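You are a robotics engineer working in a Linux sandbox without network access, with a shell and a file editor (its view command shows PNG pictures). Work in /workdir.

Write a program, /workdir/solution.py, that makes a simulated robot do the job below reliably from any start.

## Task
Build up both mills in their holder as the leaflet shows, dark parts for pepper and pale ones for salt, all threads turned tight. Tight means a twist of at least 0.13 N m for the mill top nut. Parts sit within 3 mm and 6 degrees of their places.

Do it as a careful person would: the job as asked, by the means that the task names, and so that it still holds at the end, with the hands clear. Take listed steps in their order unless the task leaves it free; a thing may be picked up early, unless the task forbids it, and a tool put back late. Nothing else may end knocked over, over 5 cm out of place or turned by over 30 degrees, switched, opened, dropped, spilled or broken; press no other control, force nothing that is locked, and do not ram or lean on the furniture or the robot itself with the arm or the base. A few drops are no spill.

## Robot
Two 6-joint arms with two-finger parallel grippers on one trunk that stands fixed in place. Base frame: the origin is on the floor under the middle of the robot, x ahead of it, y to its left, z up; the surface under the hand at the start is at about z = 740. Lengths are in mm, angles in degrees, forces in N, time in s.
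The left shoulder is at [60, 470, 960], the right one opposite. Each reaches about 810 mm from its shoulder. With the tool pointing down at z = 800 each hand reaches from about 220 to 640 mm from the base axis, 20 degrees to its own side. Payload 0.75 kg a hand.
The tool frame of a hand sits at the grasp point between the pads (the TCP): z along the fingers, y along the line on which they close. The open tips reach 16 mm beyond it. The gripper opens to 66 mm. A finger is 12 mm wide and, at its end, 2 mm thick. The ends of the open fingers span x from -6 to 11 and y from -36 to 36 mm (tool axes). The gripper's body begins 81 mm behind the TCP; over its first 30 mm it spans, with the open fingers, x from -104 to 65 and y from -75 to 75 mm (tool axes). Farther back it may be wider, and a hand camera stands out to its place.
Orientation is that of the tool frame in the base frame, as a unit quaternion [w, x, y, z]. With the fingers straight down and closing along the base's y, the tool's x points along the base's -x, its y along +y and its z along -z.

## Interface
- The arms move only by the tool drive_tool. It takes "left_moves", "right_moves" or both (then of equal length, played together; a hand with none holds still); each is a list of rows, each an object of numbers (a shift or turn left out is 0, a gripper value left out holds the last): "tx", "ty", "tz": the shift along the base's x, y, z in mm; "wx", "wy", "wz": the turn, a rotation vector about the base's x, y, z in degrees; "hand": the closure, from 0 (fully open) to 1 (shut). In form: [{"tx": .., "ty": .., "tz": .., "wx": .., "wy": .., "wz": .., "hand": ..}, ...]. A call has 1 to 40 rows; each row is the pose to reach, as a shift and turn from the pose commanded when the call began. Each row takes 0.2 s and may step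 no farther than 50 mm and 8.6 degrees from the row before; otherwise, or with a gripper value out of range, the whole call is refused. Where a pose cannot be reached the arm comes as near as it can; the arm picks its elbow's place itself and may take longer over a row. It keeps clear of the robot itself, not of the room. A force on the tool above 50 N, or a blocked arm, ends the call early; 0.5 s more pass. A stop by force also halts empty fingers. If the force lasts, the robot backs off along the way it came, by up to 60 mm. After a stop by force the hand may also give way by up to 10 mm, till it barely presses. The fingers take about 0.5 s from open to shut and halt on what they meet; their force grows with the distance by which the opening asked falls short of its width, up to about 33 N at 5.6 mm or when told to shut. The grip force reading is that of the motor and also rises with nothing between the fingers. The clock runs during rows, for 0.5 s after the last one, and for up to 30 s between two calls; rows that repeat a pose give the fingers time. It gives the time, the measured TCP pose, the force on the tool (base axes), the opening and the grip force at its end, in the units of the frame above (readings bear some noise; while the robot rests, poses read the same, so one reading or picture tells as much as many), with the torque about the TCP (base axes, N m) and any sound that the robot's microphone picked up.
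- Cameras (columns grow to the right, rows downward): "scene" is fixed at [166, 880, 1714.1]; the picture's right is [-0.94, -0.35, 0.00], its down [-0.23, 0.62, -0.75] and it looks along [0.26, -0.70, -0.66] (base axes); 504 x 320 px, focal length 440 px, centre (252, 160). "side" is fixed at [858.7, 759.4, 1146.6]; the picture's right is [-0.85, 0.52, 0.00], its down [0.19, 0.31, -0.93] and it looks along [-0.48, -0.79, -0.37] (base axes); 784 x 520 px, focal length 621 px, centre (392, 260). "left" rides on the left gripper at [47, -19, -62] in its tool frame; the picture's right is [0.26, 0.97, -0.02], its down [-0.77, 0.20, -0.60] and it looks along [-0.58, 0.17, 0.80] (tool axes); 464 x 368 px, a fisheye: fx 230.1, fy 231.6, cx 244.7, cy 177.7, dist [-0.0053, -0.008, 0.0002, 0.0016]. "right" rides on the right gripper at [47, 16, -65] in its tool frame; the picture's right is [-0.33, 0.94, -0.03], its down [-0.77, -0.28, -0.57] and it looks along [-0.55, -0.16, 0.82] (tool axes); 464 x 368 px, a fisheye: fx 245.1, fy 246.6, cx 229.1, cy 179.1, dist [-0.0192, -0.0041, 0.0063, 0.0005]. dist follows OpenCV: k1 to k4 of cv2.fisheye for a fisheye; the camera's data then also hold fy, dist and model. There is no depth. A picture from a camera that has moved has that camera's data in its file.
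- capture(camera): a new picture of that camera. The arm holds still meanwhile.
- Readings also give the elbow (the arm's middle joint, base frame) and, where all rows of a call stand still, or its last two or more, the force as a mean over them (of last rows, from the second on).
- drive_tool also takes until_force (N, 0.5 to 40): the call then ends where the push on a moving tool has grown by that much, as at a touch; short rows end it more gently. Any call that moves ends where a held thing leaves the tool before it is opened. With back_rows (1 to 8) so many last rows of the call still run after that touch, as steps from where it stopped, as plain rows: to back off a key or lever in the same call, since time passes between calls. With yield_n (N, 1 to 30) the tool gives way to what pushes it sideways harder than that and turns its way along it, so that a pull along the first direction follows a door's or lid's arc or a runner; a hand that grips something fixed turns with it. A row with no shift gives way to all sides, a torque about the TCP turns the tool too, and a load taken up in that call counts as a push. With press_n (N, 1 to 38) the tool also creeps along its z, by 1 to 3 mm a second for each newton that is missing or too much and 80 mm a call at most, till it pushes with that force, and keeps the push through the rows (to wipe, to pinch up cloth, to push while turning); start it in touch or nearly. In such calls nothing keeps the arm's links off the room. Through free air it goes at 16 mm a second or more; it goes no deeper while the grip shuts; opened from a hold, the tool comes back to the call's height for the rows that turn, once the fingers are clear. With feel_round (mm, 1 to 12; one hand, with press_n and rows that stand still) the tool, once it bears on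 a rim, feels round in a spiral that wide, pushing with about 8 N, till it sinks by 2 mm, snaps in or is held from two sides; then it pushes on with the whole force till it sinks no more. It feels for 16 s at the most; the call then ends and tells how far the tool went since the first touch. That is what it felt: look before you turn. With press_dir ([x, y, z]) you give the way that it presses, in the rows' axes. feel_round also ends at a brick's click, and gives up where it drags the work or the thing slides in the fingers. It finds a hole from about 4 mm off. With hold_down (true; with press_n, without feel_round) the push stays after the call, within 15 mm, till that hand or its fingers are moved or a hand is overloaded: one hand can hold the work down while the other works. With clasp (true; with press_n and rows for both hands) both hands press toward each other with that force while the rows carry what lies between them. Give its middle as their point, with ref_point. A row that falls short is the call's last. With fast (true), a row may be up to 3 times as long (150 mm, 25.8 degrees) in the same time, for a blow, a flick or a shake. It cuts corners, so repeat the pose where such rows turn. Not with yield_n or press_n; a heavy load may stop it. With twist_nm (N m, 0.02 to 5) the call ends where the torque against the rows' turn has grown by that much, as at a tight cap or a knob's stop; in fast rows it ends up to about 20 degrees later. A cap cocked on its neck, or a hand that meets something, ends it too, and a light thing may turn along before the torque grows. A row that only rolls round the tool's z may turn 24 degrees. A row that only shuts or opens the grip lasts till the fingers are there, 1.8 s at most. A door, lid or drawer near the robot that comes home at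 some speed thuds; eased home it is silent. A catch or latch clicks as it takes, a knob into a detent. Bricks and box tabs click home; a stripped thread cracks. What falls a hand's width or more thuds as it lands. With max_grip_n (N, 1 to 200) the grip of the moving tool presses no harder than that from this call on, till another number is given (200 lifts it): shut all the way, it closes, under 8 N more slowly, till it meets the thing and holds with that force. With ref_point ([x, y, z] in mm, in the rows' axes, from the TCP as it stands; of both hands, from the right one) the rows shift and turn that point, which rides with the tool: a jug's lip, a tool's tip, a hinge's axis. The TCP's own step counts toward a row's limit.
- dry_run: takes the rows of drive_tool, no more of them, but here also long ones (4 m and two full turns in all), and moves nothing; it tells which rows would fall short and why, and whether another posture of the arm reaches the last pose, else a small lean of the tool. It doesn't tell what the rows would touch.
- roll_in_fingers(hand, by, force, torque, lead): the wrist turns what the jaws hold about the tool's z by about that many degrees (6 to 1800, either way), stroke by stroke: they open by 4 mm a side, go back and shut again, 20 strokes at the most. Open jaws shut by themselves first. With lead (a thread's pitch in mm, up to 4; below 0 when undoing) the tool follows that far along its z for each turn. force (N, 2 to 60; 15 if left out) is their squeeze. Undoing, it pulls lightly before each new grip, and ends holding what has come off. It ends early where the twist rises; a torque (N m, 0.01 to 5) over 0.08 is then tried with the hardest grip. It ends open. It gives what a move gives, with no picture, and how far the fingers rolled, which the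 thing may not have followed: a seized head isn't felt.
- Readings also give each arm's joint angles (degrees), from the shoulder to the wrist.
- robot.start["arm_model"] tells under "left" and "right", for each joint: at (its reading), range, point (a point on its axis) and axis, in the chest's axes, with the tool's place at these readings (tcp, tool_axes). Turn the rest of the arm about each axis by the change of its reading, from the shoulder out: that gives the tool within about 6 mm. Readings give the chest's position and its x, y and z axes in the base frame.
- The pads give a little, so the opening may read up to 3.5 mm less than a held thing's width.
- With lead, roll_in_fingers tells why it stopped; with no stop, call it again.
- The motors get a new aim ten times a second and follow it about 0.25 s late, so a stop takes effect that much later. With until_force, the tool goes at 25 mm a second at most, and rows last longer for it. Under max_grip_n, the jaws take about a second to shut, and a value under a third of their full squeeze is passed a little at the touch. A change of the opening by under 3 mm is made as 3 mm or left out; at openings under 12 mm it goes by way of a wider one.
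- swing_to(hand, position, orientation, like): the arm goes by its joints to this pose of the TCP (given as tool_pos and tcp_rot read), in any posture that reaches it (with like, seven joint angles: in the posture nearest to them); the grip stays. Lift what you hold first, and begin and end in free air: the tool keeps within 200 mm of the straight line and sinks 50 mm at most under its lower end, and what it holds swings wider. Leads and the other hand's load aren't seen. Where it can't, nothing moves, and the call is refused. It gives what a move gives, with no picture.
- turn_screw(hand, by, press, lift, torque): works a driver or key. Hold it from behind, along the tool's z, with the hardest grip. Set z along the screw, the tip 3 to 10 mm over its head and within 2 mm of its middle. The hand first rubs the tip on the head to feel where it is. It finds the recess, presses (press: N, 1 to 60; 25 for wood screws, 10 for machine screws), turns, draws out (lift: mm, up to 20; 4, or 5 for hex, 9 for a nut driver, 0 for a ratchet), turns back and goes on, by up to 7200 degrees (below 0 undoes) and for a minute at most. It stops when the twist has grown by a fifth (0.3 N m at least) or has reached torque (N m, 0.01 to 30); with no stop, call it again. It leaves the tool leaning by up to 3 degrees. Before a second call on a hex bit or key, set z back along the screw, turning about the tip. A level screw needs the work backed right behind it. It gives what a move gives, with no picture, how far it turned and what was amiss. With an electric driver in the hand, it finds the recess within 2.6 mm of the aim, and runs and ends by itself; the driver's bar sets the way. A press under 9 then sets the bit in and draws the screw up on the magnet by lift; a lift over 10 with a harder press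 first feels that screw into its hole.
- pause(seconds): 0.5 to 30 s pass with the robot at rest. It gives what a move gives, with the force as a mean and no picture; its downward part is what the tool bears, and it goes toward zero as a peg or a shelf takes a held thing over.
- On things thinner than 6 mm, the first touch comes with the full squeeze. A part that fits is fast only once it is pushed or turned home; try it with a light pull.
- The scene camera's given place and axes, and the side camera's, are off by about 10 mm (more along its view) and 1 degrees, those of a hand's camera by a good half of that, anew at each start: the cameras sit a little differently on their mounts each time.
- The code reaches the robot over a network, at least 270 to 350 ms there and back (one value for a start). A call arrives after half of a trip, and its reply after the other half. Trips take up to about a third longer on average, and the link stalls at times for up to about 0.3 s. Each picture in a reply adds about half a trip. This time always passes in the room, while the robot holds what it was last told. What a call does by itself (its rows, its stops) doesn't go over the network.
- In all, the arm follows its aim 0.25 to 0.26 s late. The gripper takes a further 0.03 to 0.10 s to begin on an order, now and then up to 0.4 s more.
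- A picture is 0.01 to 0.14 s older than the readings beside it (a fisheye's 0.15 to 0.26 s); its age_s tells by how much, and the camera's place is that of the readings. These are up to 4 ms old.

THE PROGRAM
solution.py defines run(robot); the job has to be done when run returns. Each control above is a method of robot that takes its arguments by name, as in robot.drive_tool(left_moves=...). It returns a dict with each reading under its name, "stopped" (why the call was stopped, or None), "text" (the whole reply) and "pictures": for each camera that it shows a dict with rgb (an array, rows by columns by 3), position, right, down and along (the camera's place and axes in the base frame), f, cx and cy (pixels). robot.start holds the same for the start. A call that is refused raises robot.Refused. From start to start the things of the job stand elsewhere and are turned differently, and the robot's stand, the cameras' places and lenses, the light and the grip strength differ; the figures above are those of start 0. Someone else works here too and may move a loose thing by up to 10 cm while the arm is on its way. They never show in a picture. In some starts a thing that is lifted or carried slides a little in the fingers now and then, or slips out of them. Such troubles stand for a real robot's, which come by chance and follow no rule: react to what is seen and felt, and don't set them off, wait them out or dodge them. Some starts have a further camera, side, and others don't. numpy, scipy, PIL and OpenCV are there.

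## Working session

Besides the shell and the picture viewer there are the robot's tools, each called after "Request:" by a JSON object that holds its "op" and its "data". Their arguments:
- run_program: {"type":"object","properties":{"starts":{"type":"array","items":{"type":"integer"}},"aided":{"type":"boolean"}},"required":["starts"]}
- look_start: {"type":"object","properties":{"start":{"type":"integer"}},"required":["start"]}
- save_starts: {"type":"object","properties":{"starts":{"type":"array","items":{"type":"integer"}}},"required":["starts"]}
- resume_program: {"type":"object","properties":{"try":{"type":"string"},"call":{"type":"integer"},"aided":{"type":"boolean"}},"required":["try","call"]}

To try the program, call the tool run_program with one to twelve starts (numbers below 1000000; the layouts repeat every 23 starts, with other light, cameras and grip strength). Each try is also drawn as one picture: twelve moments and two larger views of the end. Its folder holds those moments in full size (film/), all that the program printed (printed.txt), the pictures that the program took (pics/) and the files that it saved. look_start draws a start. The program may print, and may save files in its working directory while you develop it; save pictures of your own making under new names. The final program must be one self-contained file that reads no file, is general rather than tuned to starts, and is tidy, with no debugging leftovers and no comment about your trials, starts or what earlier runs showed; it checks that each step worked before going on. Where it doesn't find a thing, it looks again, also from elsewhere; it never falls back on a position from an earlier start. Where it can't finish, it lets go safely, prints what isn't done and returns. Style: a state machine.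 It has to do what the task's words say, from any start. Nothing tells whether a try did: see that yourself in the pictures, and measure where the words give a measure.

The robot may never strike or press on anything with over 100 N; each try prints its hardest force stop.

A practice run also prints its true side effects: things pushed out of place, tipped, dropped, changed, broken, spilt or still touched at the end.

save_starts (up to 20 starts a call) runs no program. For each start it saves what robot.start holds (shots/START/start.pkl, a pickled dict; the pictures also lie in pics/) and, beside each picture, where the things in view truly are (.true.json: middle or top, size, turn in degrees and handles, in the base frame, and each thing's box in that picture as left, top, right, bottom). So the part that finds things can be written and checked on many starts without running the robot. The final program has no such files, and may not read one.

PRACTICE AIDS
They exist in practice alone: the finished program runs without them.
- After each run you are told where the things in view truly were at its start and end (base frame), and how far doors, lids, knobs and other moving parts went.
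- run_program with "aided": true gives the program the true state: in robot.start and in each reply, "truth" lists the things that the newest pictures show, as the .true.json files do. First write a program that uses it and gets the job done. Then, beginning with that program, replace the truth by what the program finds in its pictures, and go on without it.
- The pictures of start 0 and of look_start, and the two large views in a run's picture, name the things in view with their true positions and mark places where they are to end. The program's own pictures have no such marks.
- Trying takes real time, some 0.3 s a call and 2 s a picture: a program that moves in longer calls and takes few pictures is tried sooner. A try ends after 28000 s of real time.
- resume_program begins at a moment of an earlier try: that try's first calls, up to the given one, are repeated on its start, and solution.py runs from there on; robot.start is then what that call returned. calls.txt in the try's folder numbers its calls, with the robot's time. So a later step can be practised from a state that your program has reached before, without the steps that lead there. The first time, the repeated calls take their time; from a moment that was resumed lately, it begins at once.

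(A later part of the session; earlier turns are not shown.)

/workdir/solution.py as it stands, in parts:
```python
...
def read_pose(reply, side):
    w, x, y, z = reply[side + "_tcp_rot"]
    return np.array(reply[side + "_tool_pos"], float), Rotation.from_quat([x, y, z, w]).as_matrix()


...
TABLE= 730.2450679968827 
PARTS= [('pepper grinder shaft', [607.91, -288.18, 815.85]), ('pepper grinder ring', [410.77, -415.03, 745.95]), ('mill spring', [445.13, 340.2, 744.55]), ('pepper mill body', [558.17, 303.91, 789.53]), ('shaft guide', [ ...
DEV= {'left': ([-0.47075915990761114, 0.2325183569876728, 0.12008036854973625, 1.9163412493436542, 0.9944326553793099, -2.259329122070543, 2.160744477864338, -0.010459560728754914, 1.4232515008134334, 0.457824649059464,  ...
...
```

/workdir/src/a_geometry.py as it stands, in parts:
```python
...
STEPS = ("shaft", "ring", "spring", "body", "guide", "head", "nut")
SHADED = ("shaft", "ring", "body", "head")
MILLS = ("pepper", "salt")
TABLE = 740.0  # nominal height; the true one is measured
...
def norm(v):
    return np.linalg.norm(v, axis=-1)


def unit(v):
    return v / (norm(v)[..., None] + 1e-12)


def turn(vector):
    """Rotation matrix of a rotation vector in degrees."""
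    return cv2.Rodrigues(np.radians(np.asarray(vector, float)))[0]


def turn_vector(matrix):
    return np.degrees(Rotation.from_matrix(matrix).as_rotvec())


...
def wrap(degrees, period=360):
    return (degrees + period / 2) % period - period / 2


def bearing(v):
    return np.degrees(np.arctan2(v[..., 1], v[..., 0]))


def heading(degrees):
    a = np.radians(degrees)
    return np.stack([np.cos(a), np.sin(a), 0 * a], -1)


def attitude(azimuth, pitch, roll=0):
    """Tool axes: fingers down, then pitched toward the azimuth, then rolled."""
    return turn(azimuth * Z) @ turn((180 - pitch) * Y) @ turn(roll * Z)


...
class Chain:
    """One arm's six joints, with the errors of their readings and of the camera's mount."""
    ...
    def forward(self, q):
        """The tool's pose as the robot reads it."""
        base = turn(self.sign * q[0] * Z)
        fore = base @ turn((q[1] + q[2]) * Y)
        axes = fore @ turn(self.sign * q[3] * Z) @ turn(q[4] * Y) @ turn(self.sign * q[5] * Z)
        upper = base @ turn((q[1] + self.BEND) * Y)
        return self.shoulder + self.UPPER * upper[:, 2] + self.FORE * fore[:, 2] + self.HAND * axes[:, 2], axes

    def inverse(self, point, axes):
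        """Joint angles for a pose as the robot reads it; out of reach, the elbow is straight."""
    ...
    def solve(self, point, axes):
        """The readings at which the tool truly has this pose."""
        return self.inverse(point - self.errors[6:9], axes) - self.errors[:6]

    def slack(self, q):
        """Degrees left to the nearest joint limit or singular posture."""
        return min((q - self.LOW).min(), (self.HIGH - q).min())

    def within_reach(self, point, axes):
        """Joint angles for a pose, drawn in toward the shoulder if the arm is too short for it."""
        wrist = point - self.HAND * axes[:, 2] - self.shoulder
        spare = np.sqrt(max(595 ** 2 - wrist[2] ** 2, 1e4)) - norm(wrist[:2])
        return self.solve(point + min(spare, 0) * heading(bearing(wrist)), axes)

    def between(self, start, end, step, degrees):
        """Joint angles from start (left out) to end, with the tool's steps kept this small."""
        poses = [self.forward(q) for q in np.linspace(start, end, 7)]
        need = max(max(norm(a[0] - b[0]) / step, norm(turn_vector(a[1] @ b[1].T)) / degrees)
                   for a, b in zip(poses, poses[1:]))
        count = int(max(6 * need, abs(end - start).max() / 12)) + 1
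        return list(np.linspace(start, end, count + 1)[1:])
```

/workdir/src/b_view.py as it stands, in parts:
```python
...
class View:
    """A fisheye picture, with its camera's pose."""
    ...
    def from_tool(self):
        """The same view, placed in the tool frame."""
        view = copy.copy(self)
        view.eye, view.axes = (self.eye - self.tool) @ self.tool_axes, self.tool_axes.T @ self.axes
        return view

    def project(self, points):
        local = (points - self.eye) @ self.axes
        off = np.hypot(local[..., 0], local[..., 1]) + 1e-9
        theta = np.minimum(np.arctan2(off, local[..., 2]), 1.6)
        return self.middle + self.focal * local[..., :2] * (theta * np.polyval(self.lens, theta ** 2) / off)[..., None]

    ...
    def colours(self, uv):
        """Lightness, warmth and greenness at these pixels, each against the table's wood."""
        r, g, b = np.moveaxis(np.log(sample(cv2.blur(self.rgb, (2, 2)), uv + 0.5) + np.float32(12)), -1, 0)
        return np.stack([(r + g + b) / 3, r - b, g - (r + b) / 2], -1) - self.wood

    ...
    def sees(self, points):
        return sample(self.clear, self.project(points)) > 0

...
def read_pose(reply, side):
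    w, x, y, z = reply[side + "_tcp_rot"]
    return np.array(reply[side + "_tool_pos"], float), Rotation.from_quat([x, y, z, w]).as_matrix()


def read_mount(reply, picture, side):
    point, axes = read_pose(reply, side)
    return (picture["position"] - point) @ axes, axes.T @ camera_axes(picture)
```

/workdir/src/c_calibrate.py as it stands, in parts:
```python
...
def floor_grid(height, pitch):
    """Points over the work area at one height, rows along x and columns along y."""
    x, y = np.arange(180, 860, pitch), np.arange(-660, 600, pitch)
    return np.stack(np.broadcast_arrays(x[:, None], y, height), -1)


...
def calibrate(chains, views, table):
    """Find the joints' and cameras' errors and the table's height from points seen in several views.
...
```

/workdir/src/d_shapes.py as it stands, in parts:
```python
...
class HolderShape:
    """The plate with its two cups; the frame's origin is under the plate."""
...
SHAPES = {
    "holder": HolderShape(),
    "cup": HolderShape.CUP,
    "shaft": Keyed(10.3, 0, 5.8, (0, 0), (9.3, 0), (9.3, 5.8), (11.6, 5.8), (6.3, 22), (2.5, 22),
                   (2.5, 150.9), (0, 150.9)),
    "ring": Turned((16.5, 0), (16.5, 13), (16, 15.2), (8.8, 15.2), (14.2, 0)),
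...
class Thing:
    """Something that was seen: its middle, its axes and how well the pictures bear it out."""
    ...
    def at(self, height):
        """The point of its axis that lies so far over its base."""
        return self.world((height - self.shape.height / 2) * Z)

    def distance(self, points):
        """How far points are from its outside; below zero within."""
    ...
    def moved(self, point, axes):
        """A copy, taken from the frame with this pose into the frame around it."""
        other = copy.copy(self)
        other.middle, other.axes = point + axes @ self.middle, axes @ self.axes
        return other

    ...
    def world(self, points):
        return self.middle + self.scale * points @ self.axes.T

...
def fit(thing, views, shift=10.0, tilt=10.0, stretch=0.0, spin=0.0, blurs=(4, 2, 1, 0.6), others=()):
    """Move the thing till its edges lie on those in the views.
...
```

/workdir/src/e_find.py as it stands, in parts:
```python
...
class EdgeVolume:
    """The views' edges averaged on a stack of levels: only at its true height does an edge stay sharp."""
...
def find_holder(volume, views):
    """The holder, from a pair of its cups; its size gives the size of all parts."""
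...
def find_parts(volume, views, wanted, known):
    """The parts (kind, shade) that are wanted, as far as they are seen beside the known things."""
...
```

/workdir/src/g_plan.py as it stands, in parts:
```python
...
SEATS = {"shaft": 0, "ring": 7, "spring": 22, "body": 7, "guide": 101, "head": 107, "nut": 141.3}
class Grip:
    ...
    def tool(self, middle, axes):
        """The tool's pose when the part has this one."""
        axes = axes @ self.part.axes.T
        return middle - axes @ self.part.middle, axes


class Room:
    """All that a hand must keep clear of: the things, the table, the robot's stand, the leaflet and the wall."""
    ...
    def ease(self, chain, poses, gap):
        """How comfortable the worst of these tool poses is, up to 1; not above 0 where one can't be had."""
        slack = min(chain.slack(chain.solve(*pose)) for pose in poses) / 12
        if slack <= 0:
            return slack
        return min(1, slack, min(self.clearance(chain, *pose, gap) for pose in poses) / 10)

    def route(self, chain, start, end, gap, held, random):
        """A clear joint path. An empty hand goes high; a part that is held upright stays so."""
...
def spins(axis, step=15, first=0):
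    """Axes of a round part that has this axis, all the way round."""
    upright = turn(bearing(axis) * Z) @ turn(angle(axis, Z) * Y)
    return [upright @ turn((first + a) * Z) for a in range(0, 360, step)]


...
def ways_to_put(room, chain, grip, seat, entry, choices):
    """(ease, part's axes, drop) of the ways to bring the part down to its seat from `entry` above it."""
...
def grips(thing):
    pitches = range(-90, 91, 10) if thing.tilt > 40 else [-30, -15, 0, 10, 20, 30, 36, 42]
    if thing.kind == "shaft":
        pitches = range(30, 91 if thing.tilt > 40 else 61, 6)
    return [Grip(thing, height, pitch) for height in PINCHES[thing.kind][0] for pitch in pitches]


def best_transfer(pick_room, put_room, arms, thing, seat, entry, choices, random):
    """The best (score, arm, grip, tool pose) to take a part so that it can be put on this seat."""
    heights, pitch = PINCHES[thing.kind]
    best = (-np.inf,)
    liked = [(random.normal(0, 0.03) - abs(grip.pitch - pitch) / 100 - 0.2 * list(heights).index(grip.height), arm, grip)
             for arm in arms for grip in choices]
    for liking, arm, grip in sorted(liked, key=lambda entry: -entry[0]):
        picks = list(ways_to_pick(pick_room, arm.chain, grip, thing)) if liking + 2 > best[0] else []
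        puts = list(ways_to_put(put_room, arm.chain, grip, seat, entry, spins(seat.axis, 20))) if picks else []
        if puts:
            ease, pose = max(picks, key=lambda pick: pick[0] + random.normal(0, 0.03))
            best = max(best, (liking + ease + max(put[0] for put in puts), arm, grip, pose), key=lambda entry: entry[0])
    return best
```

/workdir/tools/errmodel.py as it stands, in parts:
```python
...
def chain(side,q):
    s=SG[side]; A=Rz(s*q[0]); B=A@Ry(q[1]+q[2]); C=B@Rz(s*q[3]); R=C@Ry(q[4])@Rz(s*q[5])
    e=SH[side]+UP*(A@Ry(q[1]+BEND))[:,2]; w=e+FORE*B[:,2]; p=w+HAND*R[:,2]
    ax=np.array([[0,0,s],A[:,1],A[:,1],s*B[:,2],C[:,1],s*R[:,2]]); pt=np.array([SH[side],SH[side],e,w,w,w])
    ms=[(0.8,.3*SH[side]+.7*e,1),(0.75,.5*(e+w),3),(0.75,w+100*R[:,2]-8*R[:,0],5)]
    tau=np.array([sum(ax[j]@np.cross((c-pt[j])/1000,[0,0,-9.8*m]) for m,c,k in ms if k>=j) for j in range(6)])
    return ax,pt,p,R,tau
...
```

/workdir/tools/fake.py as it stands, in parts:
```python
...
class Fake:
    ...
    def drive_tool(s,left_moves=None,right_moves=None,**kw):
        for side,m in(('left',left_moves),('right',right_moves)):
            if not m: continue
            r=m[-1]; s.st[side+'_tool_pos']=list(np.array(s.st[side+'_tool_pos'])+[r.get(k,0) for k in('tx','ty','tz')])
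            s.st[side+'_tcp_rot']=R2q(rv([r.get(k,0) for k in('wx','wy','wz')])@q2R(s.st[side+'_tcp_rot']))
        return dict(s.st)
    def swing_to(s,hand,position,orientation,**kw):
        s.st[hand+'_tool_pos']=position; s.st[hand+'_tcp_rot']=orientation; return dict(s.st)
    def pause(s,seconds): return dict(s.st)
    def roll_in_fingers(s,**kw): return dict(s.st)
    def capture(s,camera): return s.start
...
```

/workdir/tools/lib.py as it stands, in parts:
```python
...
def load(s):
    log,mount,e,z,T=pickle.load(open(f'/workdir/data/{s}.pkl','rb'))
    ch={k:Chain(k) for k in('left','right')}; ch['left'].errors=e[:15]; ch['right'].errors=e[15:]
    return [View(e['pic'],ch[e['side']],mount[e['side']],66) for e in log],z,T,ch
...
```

View /workdir/view/a.png

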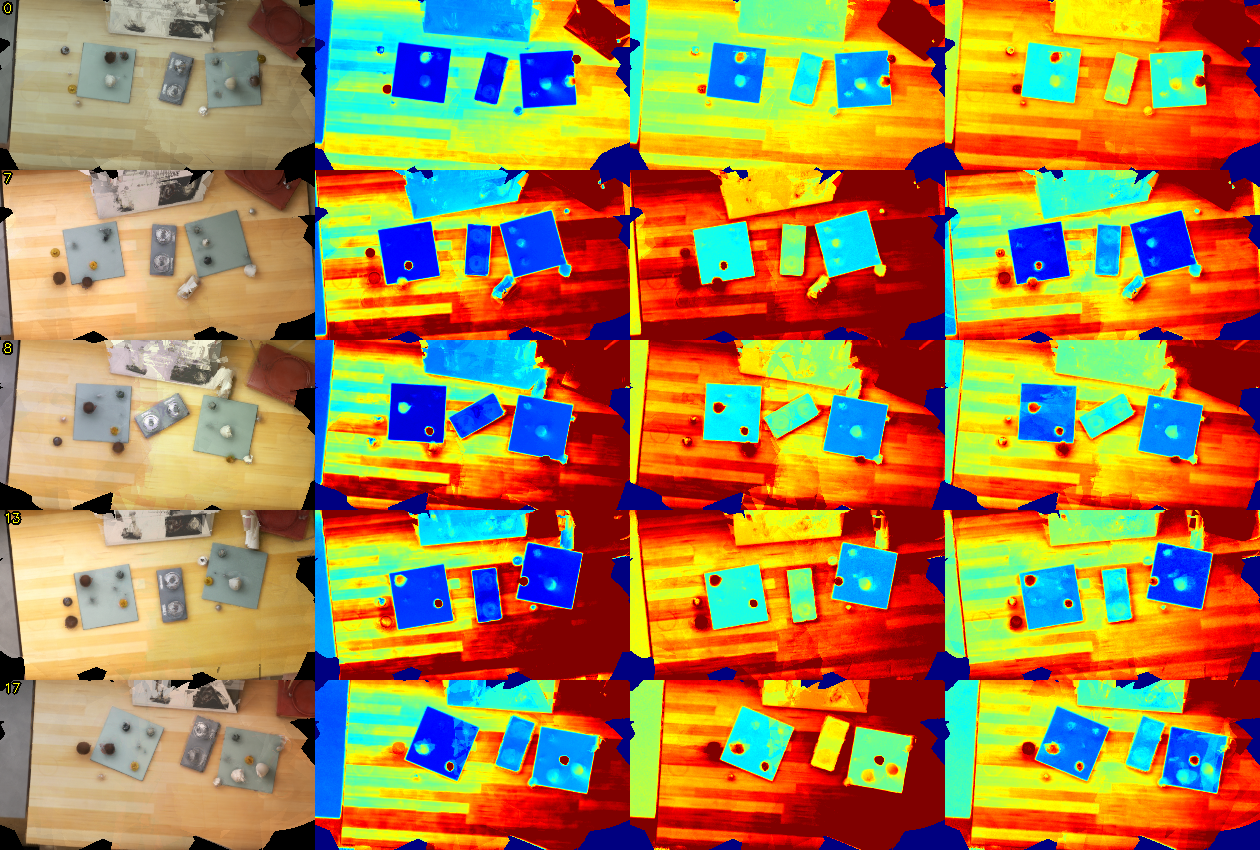

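```bash
cd /workdir && cat > src/f_arm.py <<'E'


# -------------------------------------------------------------------- arms

class Trouble(Exception):
    """A step didn't work out; the state machine looks again and retries."""


class Arm:
    """Drives one arm along joint paths and keeps track of what it was last told."""

    def __init__(self, robot, side):
        self.robot, self.side, self.chain = robot, side, Chain(side)
        self.mount = read_mount(robot.start, robot.start["pictures"][side], side)
        # How far each joint comes to rest from its command, after falling and after rising.
        self.lag = np.array([[0.15, 1.8, 0.8, 0.2, 0.2, 0.2], [-0.1, 0.3, 0.25, -0.15, -0.15, -0.15]])
        self.home = self.chain.solve(np.array([280, -370 * self.chain.sign, 1000]), attitude(25 * self.chain.sign, 0))
        self.note(robot.start)
        self.command = self.q

    def note(self, reply):
        self.reply = reply
        self.q = self.chain.inverse(*read_pose(reply, self.side))
        self.gap = reply[self.side + "_finger_gap"]

    @property
    def pose(self):
        return self.chain.pose(self.q)

    def where(self, local):
        point, axes = self.pose
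        return point + axes @ local

    def rise(self, height):
        """Go up to this height by an absolute order, so that the command is known again."""
        point, axes = self.pose
        self.command = self.chain.within_reach(np.r_[point[:2], max(point[2], height)], axes)
        point, axes = self.chain.forward(self.command)
        x, y, z, w = Rotation.from_matrix(axes).as_quat().tolist()
        self.note(self.robot.swing_to(hand=self.side, position=point.tolist(), orientation=[w, x, y, z],
                                      like=np.insert(self.command, 2, 0).tolist()))

    def drive(self, path, gap=None, **options):
        """Command a list of joint angles, one for each row."""
        for first in range(0, len(path), 20):
            point, axes = self.chain.forward(self.command)
            rows = []
            for q in path[first:first + 20]:
                to_point, to_axes = self.chain.forward(q)
                shift = np.r_[to_point - point, turn_vector(to_axes @ axes.T)].round(4).tolist()
                rows.append(dict(zip(("tx", "ty", "tz", "wx", "wy", "wz"), shift)))
                if gap is not None:
                    rows[-1]["hand"] = float(np.clip(1 - gap / 66, 0, 1))
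            self.note(self.robot.drive_tool(**{self.side + "_moves": rows}, **options))
            self.command = q
            if self.reply["stopped"] or "out of reach" in self.reply["text"]:
                self.command = self.q - self.lag.mean(0)
                raise Trouble(self.reply["stopped"] or "a pose was out of reach")

    def follow(self, waypoints, gap=None, step=30):
        """Pass through joint waypoints and come to rest on the last, allowing for friction."""
        path, last = [self.command], self.q
        for q in waypoints:
            rising = np.clip(0.5 + 2 * (q - last), 0, 1)
            path += self.chain.between(path[-1], q - (self.lag * [1 - rising, rising]).sum(0), step, 7.8)
            last = q
        self.drive(path[1:] + path[-1:], gap)

    def straight(self, point, axes, step=20):
        start = self.pose[0]
        points = np.linspace(start, point, int(norm(point - start) / step) + 3)[1:]
        self.follow([self.chain.within_reach(p, axes, 604) for p in points])

    def nudge(self, shift):
        point, axes = self.chain.forward(self.command)
        self.drive([self.chain.inverse(p, axes) for p in np.linspace(point, point + shift, int(norm(shift) / 6) + 2)[1:]])

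    def advance(self, local, goal, way, stops):
        """Bring a point of the tool along a line to the goal, correcting at stops so far before it.

        Returns False as soon as something holds it back.
        """
        ahead = (goal - self.where(local)) @ way
        for stop in stops:
            error = goal - ahead * way - self.where(local)
            self.nudge((ahead - stop) * way + error * np.clip(norm(error) / 3, 0.5, 0.9))
            ahead = stop
            if (goal - self.where(local)) @ way > stop + 3.2:
                return False
        return True

    def fingers(self, gap):
        self.drive([self.command] * 2, gap)

    def look(self):
        picture = self.robot.capture(camera=self.side)["pictures"][self.side]
        return View(picture, self.chain, self.mount, self.gap)
E
python3 - <<'E'
s=open('/workdir/src/a_geometry.py').read()
s=s.replace("def within_reach(self, point, axes):","def within_reach(self, point, axes, reach=598):").replace("595 ** 2","reach ** 2")
open('/workdir/src/a_geometry.py','w').write(s)
s=open('/workdir/src/b_view.py').read()
s=s.replace('''    def project(self, points):''','''    def past(self, held):
        """The same view, without the pixels of a part (in the tool frame) that the hand holds."""
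        view = copy.copy(self)
        outline = cv2.convexHull(self.from_tool().project(held.world(held.shape.skin * 1.1)).astype(np.int32))
        view.clear = cv2.fillPoly(self.clear.copy(), [outline], 0)
        return view

    def project(self, points):''')
open('/workdir/src/b_view.py','w').write(s)
E
cat >> src/e_find.py <<'E'


def find_boards(views, table):
    """Points of the table that something greyer than wood covers."""
    points = floor_grid(table + 4, 8)
    red = np.ma.array([view.colours(view.project(points)) @ [0, 0.5, -1] for view in views],
                      mask=[~view.sees(points) | (norm(points - view.eye) > 480) for view in views])
    red = np.ma.median(red, 0).filled(0)
    board, wood = np.percentile(red[:65, 20:-15], [5, 60])
    return points[cv2.morphologyEx(np.uint8(red < 0.6 * board + 0.4 * wood), cv2.MORPH_OPEN, np.ones((3, 3))) > 0]


def best_fit(guesses, views, *spread, **options):
    return max((fit(copy.copy(guess), views, *spread, **options) for guess in guesses), key=lambda thing: thing.margin)
E
cat >> src/g_plan.py <<'E'


def reach_needed(holder, chains, nuts):
    """How far the arms must reach, fingers down, to put each nut on a mill; both also serve both mills, pitched."""
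    cups = [holder.world(cup) for cup in HolderShape.CUPS.values()]
    shoulders = [min((chain.shoulder for chain in chains), key=lambda at: norm(at - nut.middle)) for nut in nuts]
    for_nuts = min(max([0] + [norm((a - b)[:2]) for a, b in zip(shoulders, order)]) for order in (cups, cups[::-1]))
    return max([for_nuts] + [norm((chain.shoulder - cup)[:2]) - 60 for chain in chains for cup in cups])


def towed(holder, path):
    """The holder's poses as a point of it is drawn along the path: it swings in behind, like a cart."""
    for a, b in zip(path, path[1:]):
        swing = turn(-np.degrees(np.cross(heading(bearing(holder.middle - a)), b - a)[2] / 90) * Z)
        holder = holder.moved(b - swing @ a, swing)
        yield holder


def towing_pose(chain, tips):
    """The most upright tool pose that has the fingertips at this point."""
    for pitch in range(0, 39, 3):
        axes = attitude(bearing(tips - chain.shoulder), pitch)
        if chain.slack(chain.solve(tips - axes @ TIPS, axes)) > 12:
            break
    return tips - axes @ TIPS, axes


def best_tow(room, arms, holder, boards, nuts, random):
    """The (arm, path of the fingertips) that draws the holder by one cup to where both arms work with ease."""
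    obstacles = np.r_[boards, room.points]
    obstacles = obstacles[(holder.distance(obstacles) > 6) & (abs(obstacles[:, 1] - holder.middle[1]) < 330)]
    tows = []
    for cup in list(HolderShape.CUPS.values()) * 150:
        start = holder.world(cup + 2 * Z)
        end = np.array([random.uniform(250, 330), random.normal(0, 50), start[2]])
        bend = (start + end) / 2 + random.normal(0, [30, 40, 0])
        path = [(1 - t) ** 2 * start + 2 * t * (1 - t) * bend + t ** 2 * end for t in np.linspace(0, 1, 13)]
        poses = list(towed(holder, path))
        cost = (max(535, reach_needed(poses[-1], [arm.chain for arm in arms], nuts))
                + 2 * max(0, 205 - poses[-1].world(HolderShape.PLATE)[:, 0].min())
                + 0.2 * norm(turn_vector(poses[-1].axes @ holder.axes.T))
                + sum(max(0, 14 - pose.distance(obstacles).min(initial=99)) for pose in poses))
        tows += [(cost + 0.1 * norm(start - arm.chain.shoulder), arm, path) for arm in arms]
    for _, arm, path in sorted(tows, key=lambda tow: tow[0]):
        if room.ease(arm.chain, [towing_pose(arm.chain, point) for point in path], TOWING_GAP) > 0.3:
            return arm, path
    raise Trouble("no way to draw the holder nearer")
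E
sed -i 's/^CORNERS = .*/&\nTIPS = np.array([3, 0, 15.5])\nTOWING_GAP = 32/' src/g_plan.py
cat > src/h_job.py <<'E'


# ----------------------------------------------------------- state machine

# Where the right hand looks at the table from (the left one mirrors it): x, -y, azimuth, pitch, roll.
LOOKOUTS = [(320, 340, -60, 30, -150), (530, 470, 60, 15, -30), (550, 470, 20, 0, -90), (600, 180, -30, 30, 150),
            (600, 120, -10, 30, 150), (410, 310, 60, 15, 30), (280, 360, 20, 15, 0), (450, 80, -30, 15, 0),
            (540, 50, 40, 30, 120), (500, 80, 90, 15, 180), (300, 20, 40, 30, 120), (620, 300, 30, 30, 180),
            (620, 470, 20, 30, 180), (600, 410, 60, 30, -150)]
COARSE = (10, 6, 3, 1.5, 0.8)


class Job:
    """The job as a state machine: each state is a method that returns the next one."""

    def __init__(self, robot):
        self.robot, self.random = robot, np.random.default_rng(0)
        self.arms = [Arm(robot, side) for side in ("left", "right")]
        self.table, self.surveys = TABLE, 0
        self.holder, self.boards = None, None
        self.loose, self.fixtures = [], []
        self.stacks = {mill: [] for mill in MILLS}  # each mill's cup and the parts in it
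        self.arm = self.mill = self.part = self.grip = self.pose = self.spot = None

    # ---- what is known

    def room(self, without=(), farthest=0):
        things = [self.holder] + self.loose + self.fixtures + sum(self.stacks.values(), [])
        return Room(self.table, [thing for thing in things if thing not in without], farthest)

    def wanted(self):
        return [(kind, mill if kind in SHADED else None)
                for mill, stack in self.stacks.items() for kind in STEPS[len(stack[1:]):]]

    def seat(self, mill):
        """The mill's next part as it is to sit, and how far it has to come down to get there."""
        cup, kind = self.stacks[mill][0], STEPS[len(self.stacks[mill]) - 1]
        seat = Thing(kind, cup.at(SEATS[kind] + SHAPES[kind].height / 2), cup.axes, cup.scale)
        return seat, cup.scale * (SHAPES["cup" if kind == "shaft" else "shaft"].height - SEATS[kind])

    def take_holder(self, holder):
        """Note where the holder is; what is built in it goes along."""
        self.holder = holder
        for mill, stack in self.stacks.items():
            cup = Thing("cup", holder.world(HolderShape.CUPS[mill]), holder.axes, holder.scale)
            stack[:] = [cup] + [part.moved(cup.middle - stack[0].middle, np.eye(3)) for part in stack[1:]]

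    # ---- moves that the states share

    def go(self, arm, q, gap=None, held=None):
        farthest = max(arm.pose[0][0], arm.chain.pose(q)[0][0])
        arm.follow(self.room(farthest=farthest).route(arm.chain, arm.q, q, gap or arm.gap, held, self.random), gap)

    def use(self, arm):
        """Work with this arm; any other gets out of the way."""
        self.arm = arm
        for other in self.arms:
            if other is not arm and abs(other.q - other.home).max() > 5:
                self.go(other, other.home)

    def look_from(self, point, axes, gap=None, held=None):
        self.go(self.arm, self.arm.chain.within_reach(point, axes), gap, held)
        return self.arm.look()

    def check_grip(self):
        if abs(self.arm.gap - self.grip.width + 0.7) > 2.5:
            raise Trouble(f"the {self.grip.part.kind} isn't in the fingers")

    def measure_held(self, views):
        """See how the part sits in the fingers."""
        self.check_grip()
        held, views = self.grip.part, [view.from_tool() for view in views]
        guesses = [copy.copy(held) for _ in range(6 if held.kind == "shaft" else 1)]
        for number, guess in enumerate(guesses):
            guess.axes = held.axes @ turn(wrap(10 * number, 60) * Z)
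        self.grip.part = best_fit(guesses, views, (2, 1, 0.7), 3, spin=4, blurs=(5, 3, 2, 1.4, 1))

    # ---- states

    def start(self):
        for arm in self.arms:
            arm.rise(980)
            arm.follow([arm.home], 66)
        return self.survey

    def survey(self):
        """Look over the whole table with both hands, and find the holder and the parts still to be fitted."""
        views = []
        for arm in self.arms:
            sign = arm.chain.sign
            for x, y, azimuth, pitch, roll in LOOKOUTS:
                point = np.array([x, -sign * y, 965]) + bool(self.surveys) * self.random.uniform([-40, -25, 0], [0, 25, 20])
                arm.follow([arm.chain.within_reach(point, attitude(sign * azimuth, pitch, sign * roll), 604)], 66, 40)
                views.append(arm.look())
            arm.follow([arm.home])
        for _ in range(0 if self.surveys else 2):
            self.table, agreeing = calibrate([arm.chain for arm in self.arms], views, self.table)
            if agreeing < 100:
                raise Trouble("the hand cameras can't be calibrated")
        self.surveys += 1
        volume = EdgeVolume(views, self.table)
        holder = find_holder(volume, views)
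        if holder is None:
            raise Trouble("the holder isn't to be seen")
        self.take_holder(holder)
        self.boards = find_boards(views, self.table)
        self.boards = self.boards[holder.distance(self.boards) > 14]
        self.loose = find_parts(volume, views, self.wanted(), [holder] + sum(self.stacks.values(), []))
        return self.choose

    def choose(self):
        """Decide what comes next: the holder's place, then the parts in the leaflet's order."""
        nuts = [part for part in self.loose if part.kind == "nut"]
        fitted = [len(stack) - 1 for stack in self.stacks.values()]
        if min(fitted) == len(STEPS):
            return self.finish
        if not max(fitted) and reach_needed(self.holder, [arm.chain for arm in self.arms], nuts) > 565:
            return self.tow
        kind = STEPS[min(fitted)]
        pairs = [(mill, part) for mill, count in zip(MILLS, fitted) for part in self.loose
                 if count == min(fitted) and part.kind == kind and part.shade in (mill, None)]
        if not pairs:
            raise Trouble(f"a {kind} isn't to be seen")
        plans = []
        for mill, part in pairs:
            room = self.room([part], part.middle[0])
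            choices = [grip for grip in grips(part) if kind != "nut" or not grip.pitch]
            plans.append(best_transfer(room, self.arms, part, *self.seat(mill), choices, self.random) + (mill, part))
        score, *plan = max(plans, key=lambda plan: plan[0])
        self.spot = None
        if score > 0.5:
            self.arm, self.grip, self.pose, self.mill, self.part = plan
            return self.pick
        self.part = pairs[0][1]
        self.spot = self.free_spot(self.part)
        score, *plan = best_transfer(self.room([self.part], self.part.middle[0]), self.arms, self.part, self.spot, 20,
                                     grips(self.part), self.random)
        if not plan:
            raise Trouble(f"the {kind} can't be gripped")
        self.arm, self.grip, self.pose = plan
        return self.pick

    def free_spot(self, part):
        """The part as it would stand on a free piece of the table, close to its arm."""
        taken = np.r_[self.boards, self.room([part]).points][:, :2]
        spots = self.random.uniform([290, 150], [400, 430], (60, 2)) * [1, np.sign(part.middle[1])]
        spot = max(spots, key=lambda spot: norm(taken - spot).min())
        return Thing(part.kind, np.r_[spot, self.table + part.scale * part.shape.height / 2], np.eye(3), part.scale)

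    def tow(self):
        """Put the fingertips in one cup and slide the empty holder to where both hands reach it from above."""
        nuts = [part for part in self.loose if part.kind == "nut"]
        room = self.room([self.holder] + sum(self.stacks.values(), []))
        arm, path = best_tow(room, self.arms, self.holder, self.boards, nuts, self.random)
        self.use(arm)
        point, axes = towing_pose(arm.chain, path[0])
        holder = fit(copy.copy(self.holder), [self.look_from(point - 45 * axes[:, 2], axes, TOWING_GAP)],
                     (3, 3, 1), 0, spin=2, blurs=COARSE)
        if holder.margin < 0.15:
            raise Trouble("the holder isn't where it was")
        path = list(path + (holder.middle - self.holder.middle))
        arm.straight(towing_pose(arm.chain, path[0])[0] + 16 * Z, axes)
        arm.advance(TIPS, path[0], -Z, (10, 5, 0))
        beyond = path[-1] + 18 * unit(path[-1] - path[-2])
        arm.follow([arm.chain.solve(*towing_pose(arm.chain, point)) for point in path[1:] + [beyond]], step=10)
        arm.straight(*towing_pose(arm.chain, path[-1]))
        path[-1] = np.r_[arm.where(TIPS)[:2], path[0][2]]
        *_, holder = towed(holder, path)
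        self.take_holder(holder)
        point, axes = arm.pose
        arm.straight(point + 40 * Z, axes)
        views = [self.look_from(holder.middle + 130 * Z + side * axes[:, 1], axes, 66) for side in (-40, 40)]
        swings = [turn(a * Z) for a in range(-40, 41, 10)]
        self.take_holder(best_fit([holder.moved(path[-1] - swing @ path[-1], swing) for swing in swings], views,
                                  (10, 10, 1), 0, spin=6, blurs=COARSE))
        if self.holder.margin < 0.15:
            raise Trouble("the holder didn't come along")
        return self.choose

    def pick(self):
        """Look at the part from close by, grip it and lift it."""
        arm, grip, (point, axes) = self.arm, self.grip, self.pose
        self.use(arm)
        room = self.room(farthest=self.part.middle[0])
        aside = max((point - 70 * axes[:, 2] + side * axes[:, 1] for side in (35, -35, 0)),
                    key=lambda place: min(0.6, room.ease(arm.chain, [(place, axes)], grip.open)))
        views = [self.look_from(place, axes, grip.open) for place in (aside, point - 35 * axes[:, 2])]
        part = fit(copy.copy(self.part), views, (3, 3, 2), 4, blurs=COARSE)
        if part.margin < 0.1:
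            raise Trouble(f"the {part.kind} isn't where it was")
        pinch = grip.part.at(grip.height)
        arm.advance(pinch, part.at(grip.height), axes[:, 2], (24, 14, 6, 0))
        arm.fingers(0)
        self.loose.remove(self.part)
        self.check_grip()
        point, axes = arm.pose
        grip.part.middle += grip.part.axis * ((part.at(grip.height) - arm.where(pinch)) @ part.axis)
        arm.straight(point + 35 * Z, axes)
        self.measure_held([arm.look()])
        return self.put_aside if self.spot else self.aim

    def way_to_put(self, seat, entry, choices):
        """The part's axes and its drop in the best way to put it down, from where the arm now is."""
        arm, grip = self.arm, self.grip

        def merit(way):
            return way[0] - abs(arm.chain.solve(*grip.tool(seat.middle, way[1])) - arm.q).max() / 600

        way = max(ways_to_put(self.room(), arm.chain, grip, seat, entry, choices), key=merit, default=None)
        if way is None:
            raise Trouble(f"the {seat.kind} can't be put down as it is held")
        return way[1:]

    def let_go(self):
        """Open the fingers and draw them back."""
        self.arm.fingers(self.grip.width + 9)
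        point, axes = self.arm.pose
        self.arm.straight(point + 45 * unit(Z - 2 * axes[:, 2]), axes, 12)

    def put_aside(self):
        """Stand the part on a free spot: out of the way, or to be gripped anew."""
        arm, grip, spot = self.arm, self.grip, self.spot
        axes, _ = self.way_to_put(spot, 20, spins(Z))
        self.go(arm, arm.chain.solve(*grip.tool(spot.middle + 25 * Z, axes)), held=grip.part)
        self.measure_held([arm.look()])
        arm.straight(*grip.tool(spot.middle + 12 * Z, axes))
        arm.advance(grip.part.middle, spot.middle, -Z, (6, 2, -1, -3))
        self.loose.append(grip.part.moved(*arm.pose))
        self.let_go()
        return self.choose

    def aim(self):
        """Bring the part over its mill, and measure both from two sides."""
        arm, grip, stack = self.arm, self.grip, self.stacks[self.mill]
        seat, entry = self.seat(self.mill)
        keyed = seat.kind == "shaft"
        self.axes, self.drop = self.way_to_put(seat, entry, spins(Z, 60 if keyed else 15, bearing(seat.axes[:, 0])))
        point, axes = grip.tool(seat.middle + (entry + 12) * Z, self.axes)
        aside, ahead = (seat.shape.radius + 16) * axes[:, 1], np.clip(20 - grip.pitch, 0, 35) * np.cross(axes[:, 1], Z)
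        views = [self.look_from(point + ahead + side * aside, axes, held=grip.part) for side in (-1, 1)]
        self.measure_held(views)
        self.measure_mill([view.past(grip.part) for view in views])
        return self.lower

    def measure_mill(self, views):
        stack = self.stacks[self.mill]
        fit(stack[0], views, (2, 2, 0.5), 0, blurs=COARSE[1:], others=stack[1:])
        for shaft in stack[1:2]:
            shaft.buried = max([8] + [SEATS[part.kind] + part.shape.height for part in stack[2:]])
            fit(shaft, views, (2, 2, 0.7), 1, blurs=COARSE)

    def lower(self):
        """Thread the part on its shaft, or the shaft into its socket, and bring it down to its seat."""
        arm, grip, stack = self.arm, self.grip, self.stacks[self.mill]
        seat, entry = self.seat(self.mill)
        if seat.kind in ("shaft", "body"):
            gate = 7 if seat.kind == "shaft" else 16
            arm.straight(*grip.tool(seat.middle + (entry + 10) * Z, self.axes))
            arm.straight(*grip.tool(seat.middle + (gate + 9) * Z, self.axes))
            view = arm.look()
            self.measure_held([view])
            fit(stack[0], [view.past(grip.part)], (1, 1, 0), 0, others=stack[1:])
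            seat, _ = self.seat(self.mill)
            arm.advance(grip.part.at(0), seat.at(0), -Z, np.r_[gate + 6, gate + 4, gate + 2, np.arange(gate - 1, -3, -3)])
        else:
            tip = stack[1].at(SHAPES["shaft"].height)
            arm.straight(*grip.tool(tip + seat.middle - seat.at(0) + 10 * Z, self.axes))
            if seat.kind == "nut":
                arm.advance(grip.part.at(0), tip, -Z, (7, 4.5, 2, -1, -4))
                return self.tighten
            if arm.advance(grip.part.at(0), tip, -Z, (7, 4.5, 2, -1, -4, -8)):
                arm.advance(grip.part.at(0), seat.at(0), -Z, np.linspace(entry - 14, self.drop - 1, 7))
        self.check_grip()
        self.short = (arm.where(grip.part.at(0)) - seat.at(0))[2] - self.drop
        if self.short > 3:
            point, axes = arm.pose
            arm.straight(point + (entry + 12 - self.short - self.drop) * Z, axes)
            return self.aim
        self.let_go()
        return self.check

    def check(self):
        """See that the part sits where it should."""
        seat, _ = self.seat(self.mill)
        stack = self.stacks[self.mill]
        stack.append(seat)
        point, axes = self.arm.pose
        views = [self.arm.look(), self.look_from(point + 30 * axes[:, 1] - 15 * axes[:, 2], axes, 60)]
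        seat.buried = {"shaft": 7, "body": 10}.get(seat.kind, -np.inf)
        self.part = fit(copy.copy(seat), views, 3, 3, blurs=COARSE[1:], others=stack[:-1])
        return self.choose

    def tighten(self):
        return None

    def finish(self):
        self.use(None)
E
sed -i 's/def best_transfer(pick_room, put_room, /def best_transfer(room, /; s/(pick_room,/(room,/; s/(put_room,/(room,/' src/g_plan.py
cat > src/i_run.py <<'E'


def run(robot):
    job = Job(robot)
    state = job.start
    while state:
        state = state()
E
```

```text
(no output)
```

```bash
cd /workdir && cat > tools/dev.py <<'E'


# ======================= development layer (not part of the final program)
import pickle, io, base64, time, traceback
np.set_printoptions(precision=1,suppress=True,linewidth=200)
G=globals()
class P(pickle.Pickler):
    def persistent_id(s,o):
        if type(o).__name__ in('Rec','Replay'): return 'robot'
        if isinstance(o,type) and o.__name__ in('Job','Arm','Chain','Thing','Grip','View','Trouble'): return 'c'+o.__name__
        if isinstance(o,list) and o and type(o[0]).__name__=='View': return 'views'
        for k,v in SHAPES.items():
            if o is v: return 's'+k
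def dumps(o): b=io.BytesIO(); P(b).dump(o); return b.getvalue()
def loads(b,robot):
    class U(pickle.Unpickler):
        def persistent_load(s,k): return robot if k=='robot' else [] if k=='views' else G[k[1:]] if k[0]=='c' else SHAPES[k[1:]]
    return U(io.BytesIO(b)).load()
def say(*a): print(*a,file=open('dev.txt','a'))
class Rec:
    def __init__(s,robot,n): s.r=robot; s.start=robot.start; s.Refused=robot.Refused; s.n=n; s.truth=[]; s.keep('start',{},robot.start)
    def keep(s,name,kw,r):
        r=dict(r)
        if r.get('pictures'): r['pictures']={k:{**p,'rgb':cv2.imencode('.jpg',np.asarray(p['rgb'],np.uint8),[1,96,cv2.IMWRITE_JPEG_SAMPLING_FACTOR,cv2.IMWRITE_JPEG_SAMPLING_FACTOR_444])[1]} for k,p in r['pictures'].items()}; s.truth=r.get('truth') or []
        pickle.dump((s.n,name,kw,r),open('calls.pkl','ab'))
    def __getattr__(s,name):
        def call(**kw):
            s.n+=1; r=getattr(s.r,name)(**kw); s.keep(name,kw,r)
            if r.get('stopped') or name=='roll_in_fingers': say('   !',s.n,name,{k:v for k,v in kw.items() if 'moves' not in k},r.get('stopped'),'|',r['text'].split('time_s')[0][:300].replace('\n',' '))
            return r
        return call
def true_of(robot,th):
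    T=[t for t in robot.truth if (th.kind if th.kind!='shaft' else 'grinder shaft') in t['name']]
    if not T: return ''
    t=min(T,key=lambda t:norm(t['centre']-th.middle)); return f"true-fit {t['centre']-th.middle} tilt {t.get('tilt')}"+(f" dyaw {wrap(t['yaw']-bearing(th.axes[:,0]),60):.0f}" if th.kind in('shaft','holder') else '')
def hook(robot,job):
    adv=Arm.advance; nud=Arm.nudge; S={}
    def advance(s,local,goal,way,stops,*a,**k):
        S['t']=(local,goal); S['o']=[]; r=adv(s,local,goal,way,stops,*a,**k); say('   adv',robot.n,r,*S['o']); S.clear(); return r
    def nudge(s,v,*a,**k):
        nud(s,v,*a,**k)
        if S: S['o'].append('(%.1f %.1f %.1f)'%tuple(s.where(S['t'][0])-S['t'][1]))
    Arm.advance=advance; Arm.nudge=nudge
    import inspect
    for name in('fit','best_fit'):
        def wrapper(th,views,*a,f=G[name],**k):
            t0=th if isinstance(th,Thing) else th[0]; m=t0.middle.copy(); r=f(th,views,*a,**k); who=inspect.currentframe().f_back
            if 'self' in who.f_locals:
                held=norm(r.middle)<300; w=r.moved(*job.arm.pose) if held else r
                say('   fit',robot.n,who.f_code.co_name,r.kind,r.middle,'moved',(r.middle-m)@r.axes if held else r.middle-m,'tilt %.1f m %.2f'%(w.tilt,r.margin),true_of(robot,w))
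            return r
        G[name]=wrapper
def run(robot):
    robot=Rec(robot,RESUME[0] if RESUME else 0); t0=time.time()
    if RESUME:
        job=loads(base64.b64decode(RESUME[2]),robot); state=getattr(job,RESUME[1])
        for a in job.arms:
            if a.side+'_tool_pos' in robot.start: a.note(robot.start)
    else: job=Job(robot); state=job.start
    hook(robot,job); exec(PATCH,{**G,'job':job,'robot':robot}); count=0
    try:
      while state:
        pickle.dump((robot.n,state.__name__,dumps(job)),open('states.pkl','ab')); name=state.__name__; done=sum(len(s[1:]) for s in job.stacks.values()); count+=1
        say(robot.n,'%.0fs'%(time.time()-t0),name,done,*((job.arm.side,job.mill,job.part.kind,job.part.shade,job.part.middle,'pitch',job.grip.pitch,'h',job.grip.height,'aside'*bool(job.spot)) if name=='pick' else ('gap',job.arm.gap) if name in('aim','put_aside') else ()))
        if eval(STOP): break
        state=job.step(state) if hasattr(job,'step') else state()
    except Exception: say(traceback.format_exc()); print('crash',traceback.format_exc()[-300:])
E
cat > tools/mk.py <<'E'
# mk.py [-r try call] [-s stop expression] [-p patch code]: builds solution.py with the development layer
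import sys,glob,pickle,base64,argparse
ap=argparse.ArgumentParser(); ap.add_argument('-r',nargs=2); ap.add_argument('-s',default='count>300'); ap.add_argument('-p',default=''); a=ap.parse_args()
def items(f):
    f=open(f,'rb')
    while True:
        try: yield pickle.load(f)
        except EOFError: return
R=None
if a.r:
    n,name,b=[e for e in items(f'/workdir/runs/{a.r[0]}/states.pkl') if e[0]==int(a.r[1])][0]; R=(n,name,base64.b64encode(b).decode()); print('resume',n,name)
src=''.join(open(f).read() for f in sorted(glob.glob('/workdir/src/*.py')))+open('/workdir/tools/dev.py').read()+f'RESUME={R!r}\nSTOP={a.s!r}\nPATCH={a.p!r}\n'
compile(src,'s','exec'); open('/workdir/solution.py','w').write(src)
E
python3 tools/mk.py -s 'count>70'; df -h /workdir | tail -1
```

```text
/dev/vda        252G  2.4G   79G   3% /
```

Request:
{"op": "run_program", "data": {"starts": [5], "aided": true}}

```text
start 5: the program ran to its end; ended at 111 s after 66 calls; force stops 0; side effects: none; picture: runs/017_start5/film.png
truly, at the start (base frame, mm): mill holder middle [512.0, -58.0, 746.0], turned -82.0 degrees; pepper grinder shaft middle [612.0, -284.0, 818.0], turned 159.0 degrees; pepper grinder ring middle [415.0, -412.0, 747.0], turned 97.0 degrees; mill spring middle [448.0, 342.0, 745.0], turned -91.0 degrees; pepper mill body middle [561.0, 306.0, 792.0], turned -24.0 degrees; shaft guide middle [434.0, 165.0, 748.0], turned -140.0 degrees; pepper mill head middle [552.0, -393.0, 757.0], turned 127.0 degrees; salt grinder shaft middle [622.0, 142.0, 818.0], turned -30.0 degrees; salt grinder ring middle [620.0, -202.0, 739.0], turned -46.0 degrees; mill spring middle [524.0, -289.0, 753.0], turned -73.0 degrees; salt mill body middle [504.0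, -240.0, 792.0], turned 28.0 degrees; shaft guide middle [635.0, 259.0, 748.0], turned -159.0 degrees; salt mill head middle [561.0, 173.0, 757.0], turned 160.0 degrees; mill top nut middle [564.0, 237.0, 749.0], turned -170.0 degrees; mill top nut middle [434.0, -246.0, 749.0], turned 71.0 degrees; parts board middle [542.0, 208.0, 742.0], turned -88.0 degrees
truly, at the end (base frame, mm): mill holder middle [512.0, -58.0, 746.0], turned -82.0 degrees; pepper grinder shaft middle [612.0, -284.0, 818.0], turned 159.0 degrees; pepper grinder ring middle [415.0, -412.0, 747.0], turned 97.0 degrees; mill spring middle [448.0, 342.0, 745.0], turned -91.0 degrees; pepper mill body middle [561.0, 306.0, 792.0], turned -24.0 degrees; shaft guide middle [434.0, 165.0, 748.0], turned -140.0 degrees; pepper mill head middle [552.0, -393.0, 757.0], turned 127.0 degrees; salt grinder shaft middle [622.0, 142.0, 818.0], turned -30.0 degrees; salt grinder ring middle [620.0, -202.0, 739.0], turned -46.0 degrees; mill spring middle [524.0, -289.0, 753.0], turned -73.0 degrees; salt mill body middle [504.0, -240.0, 792.0], turned 28.0 degrees; shaft guide middle [635.0, 259.0, 748.0], turned -159.0 degrees; salt mill head middle [561.0, 173.0, 757.0], turned 160.0 degrees; mill top nut middle [564.0, 237.0, 749.0], turned -170.0 degrees; mill top nut middle [434.0, -246.0, 749.0], turned 71.0 degrees; parts board middle [521.0, -336.0, 742.0], turned -102.0 degrees
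crash                  ~~~~~~~~~~~~~~~^^^^^^^^^^^^^
  File "solution.py", line 475, in distance
    drums = [(local - seat, 30.2, 16.1) for seat in self.shape.SEATS.values()]
                                                    ^^^^^^^^^^^^^^^^
AttributeError: 'HolderShape' object has no attribute 'SEATS'
```

```bash
cd /workdir && cat $(ls -d runs/* | tail -1)/dev.txt | cut -c1-230 | head -70
```

```text
0 0s start 0
4 4s survey 0
Traceback (most recent call last):
  File "solution.py", line 1360, in run
    state=job.step(state) if hasattr(job,'step') else state()
                                                      ~~~~~^^
  File "solution.py", line 1097, in survey
    self.boards = self.boards[holder.distance(self.boards) > 14]
                              ~~~~~~~~~~~~~~~^^^^^^^^^^^^^
  File "solution.py", line 475, in distance
    drums = [(local - seat, 30.2, 16.1) for seat in self.shape.SEATS.values()]
                                                    ^^^^^^^^^^^^^^^^
AttributeError: 'HolderShape' object has no attribute 'SEATS'
```

```bash
cd /workdir && sed -i 's/drums = \[(local - seat, 30.2, 16.1) for seat in self.shape.SEATS.values()\]/drums = [(local - cup + 8.05 * Z, 30.2, 16.1) for cup in self.shape.CUPS.values()]/' src/d_shapes.py && cat > tools/rp.py <<'E'
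# replay of recorded tries, and a kinematic stand-in for the robot
from lib import *
import lib
exec(open('/workdir/tools/dev.py').read(),lib.__dict__); from lib import *
def items(f):
    f=open(f,'rb')
    while True:
        try: yield pickle.load(f)
        except EOFError: return
def folder(t): return glob.glob(f'/workdir/runs/*{t}')[-1]
def decode(r):
    if r.get('pictures'): r={**r,'pictures':{k:{**p,'rgb':cv2.imdecode(p['rgb'],1)} for k,p in r['pictures'].items()}}
    return r
class Replay:
    class Refused(Exception): pass
    def __init__(s,t,n=0,upto=1e9):
        s.C={c[0]:c for c in items(folder(t)+'/calls.pkl')}; s.n=n; s.start=decode(s.C[min(s.C)][3]); s.upto=upto; s.st=None; s.pic={}
    def __getattr__(s,name):
        def call(**kw):
            s.n+=1
            if s.n in s.C and s.n<=s.upto and s.C[s.n][1]==name: return decode(s.C[s.n][3])
            s.upto=0; job=s.job; r={'stopped':None,'text':'twist rose'}
            for a in job.arms:
                p,A=a.chain.forward(a.q); gap=a.gap
                if a.side+'_moves' in kw:
                    p,A=a.chain.forward(a.command); rows=kw[a.side+'_moves']; m=rows[-1]; v=np.array([[x[k] for k in('tx','ty','tz','wx','wy','wz')] for x in rows])
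                    assert norm(np.diff(np.r_[v[:1]*0,v],axis=0)[:,:3]).max()<50
                    c=a.chain.inverse(p+v[-1,:3],turn(v[-1,3:])@A); p,A=a.chain.forward(np.clip(a.q,c+a.lag[1],c+a.lag[0]))
                    if 'hand' in m: gap=job.grip.width-.7 if m['hand']==1 else 66-66*m['hand']
                x,y,z,w=Rotation.from_matrix(A).as_quat(); r.update({a.side+'_tool_pos':p,a.side+'_tcp_rot':[w,x,y,z],a.side+'_finger_gap':gap})
                if kw.get('camera')==a.side:
                    pic=decode(next(c[3] for c in s.C.values() if a.side in (c[3].get('pictures') or ())))['pictures'][a.side]; B=A@a.mount[1]
                    r['pictures']={a.side:{**pic,'position':p+A@a.mount[0],'right':B[:,0],'down':B[:,1],'along':B[:,2]}}
            return r
        return call
def job_at(t,n,k=0):
    """The job as it was at the last state change up to call n."""
    S=[e for e in items(folder(t)+'/states.pkl') if e[0]<=n]; m,name,b=[e for e in S if e[0]==S[-1][0]][k]; R=Replay(t,m); job=R.job=loads(b,R); return job,getattr(job,name)
def view_at(job,n):
    C=job.robot.C; side=C[n][2]['camera']; a=[a for a in job.arms if a.side==side][0]
    gap=next(C[i][3][side+'_finger_gap'] for i in range(n,-1,-1) if side+'_finger_gap' in C[i][3])
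    v=View(decode(C[n][3])['pictures'][side],a.chain,a.mount,gap); v.truth=C[n][3].get('truth'); v.n=n; return v
def captures(job,a,b): return [n for n,c in job.robot.C.items() if a<=n<=b and c[1]=='capture']
if __name__=='__main__':
    job,state=job_at(sys.argv[1],int(sys.argv[2])); real=lib.fit
    if len(sys.argv)>3: job.robot.upto=int(sys.argv[3])
    def fake(th,views,*a,**k):
        if job.robot.upto: return real(th,views,*a,**k)
        real(copy.copy(th),views,*a,**k); th.margin=.5; return th
    lib.fit=fake; o=[]
    try:
        while state and len(o)<150: o.append(state.__name__); state=job.step(state) if hasattr(job,'step') else state()
    finally: print(*o,job.robot.n)
E
cd tools && python3 rp.py 017_start5 0 2>&1 | tail -12
```

```text
start survey choose tow choose pick aim lower check choose pick aim lower check choose pick aim lower aim lower aim lower aim lower aim lower aim lower aim lower aim lower aim lower aim lower aim lower aim lower aim lower aim lower aim lower aim lower aim lower aim lower aim lower aim lower aim lower aim lower aim lower aim lower aim lower aim lower aim lower aim lower aim lower aim lower aim lower aim lower aim lower aim lower aim lower aim lower aim lower aim lower aim lower aim lower aim lower aim lower aim lower aim lower aim lower aim lower aim lower aim lower aim lower aim lower aim lower aim lower aim lower aim lower aim lower aim lower aim lower aim lower aim lower aim lower aim lower aim lower aim lower aim lower aim lower aim lower aim lower 1028
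```

```bash
cd /workdir && python3 tools/mk.py -s 'count>36'
```

```text
(no output)
```

Request:
{"op": "run_program", "data": {"starts": [5], "aided": true}}

```text
start 5: the program ran to its end; ended at 173 s after 81 calls; force stops 0; side effects: none; picture: runs/018_start5/film.png
truly, at the start (base frame, mm): mill holder middle [512.0, -58.0, 746.0], turned -82.0 degrees; pepper grinder shaft middle [612.0, -284.0, 818.0], turned 159.0 degrees; pepper grinder ring middle [415.0, -412.0, 747.0], turned 97.0 degrees; mill spring middle [448.0, 342.0, 745.0], turned -91.0 degrees; pepper mill body middle [561.0, 306.0, 792.0], turned -24.0 degrees; shaft guide middle [434.0, 165.0, 748.0], turned -140.0 degrees; pepper mill head middle [552.0, -393.0, 757.0], turned 127.0 degrees; salt grinder shaft middle [622.0, 142.0, 818.0], turned -30.0 degrees; salt grinder ring middle [620.0, -202.0, 739.0], turned -46.0 degrees; mill spring middle [524.0, -289.0, 753.0], turned -73.0 degrees; salt mill body middle [504.0, -240.0, 792.0], turned 28.0 degrees; shaft guide middle [635.0, 259.0, 748.0], turned -159.0 degrees; salt mill head middle [561.0, 173.0, 757.0], turned 160.0 degrees; mill top nut middle [564.0, 237.0, 749.0], turned -170.0 degrees; mill top nut middle [434.0, -246.0, 749.0], turned 71.0 degrees; parts board middle [542.0, 208.0, 742.0], turned -88.0 degrees
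truly, at the end (base frame, mm): mill holder middle [463.0, -79.0, 746.0], turned -61.0 degrees; pepper grinder shaft middle [612.0, -284.0, 818.0], turned 159.0 degrees; pepper grinder ring middle [415.0, -412.0, 747.0], turned 97.0 degrees; mill spring middle [448.0, 342.0, 745.0], turned -91.0 degrees; pepper mill body middle [561.0, 306.0, 792.0], turned -24.0 degrees; shaft guide middle [434.0, 165.0, 748.0], turned -140.0 degrees; pepper mill head middle [552.0, -393.0, 757.0], turned 127.0 degrees; salt grinder shaft middle [622.0, 142.0, 818.0], turned -30.0 degrees; salt grinder ring middle [620.0, -202.0, 739.0], turned -46.0 degrees; mill spring middle [524.0, -289.0, 753.0], turned -73.0 degrees; salt mill body middle [504.0, -240.0, 792.0], turned 28.0 degrees; shaft guide middle [635.0, 259.0, 748.0], turned -159.0 degrees; salt mill head middle [561.0, 173.0, 757.0], turned 160.0 degrees; mill top nut middle [564.0, 237.0, 749.0], turned -170.0 degrees; mill top nut middle [434.0, -246.0, 749.0], turned 71.0 degrees; parts board middle [542.0, 208.0, 742.0], turned -88.0 degrees
crash ile "solution.py", line 1360, in run
    state=job.step(state) if hasattr(job,'step') else state()
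                                                      ~~~~~^^
  File "solution.py", line 1167, in tow
    raise Trouble("the holder didn't come along")
<run_path>.Trouble: the holder didn't come along
```

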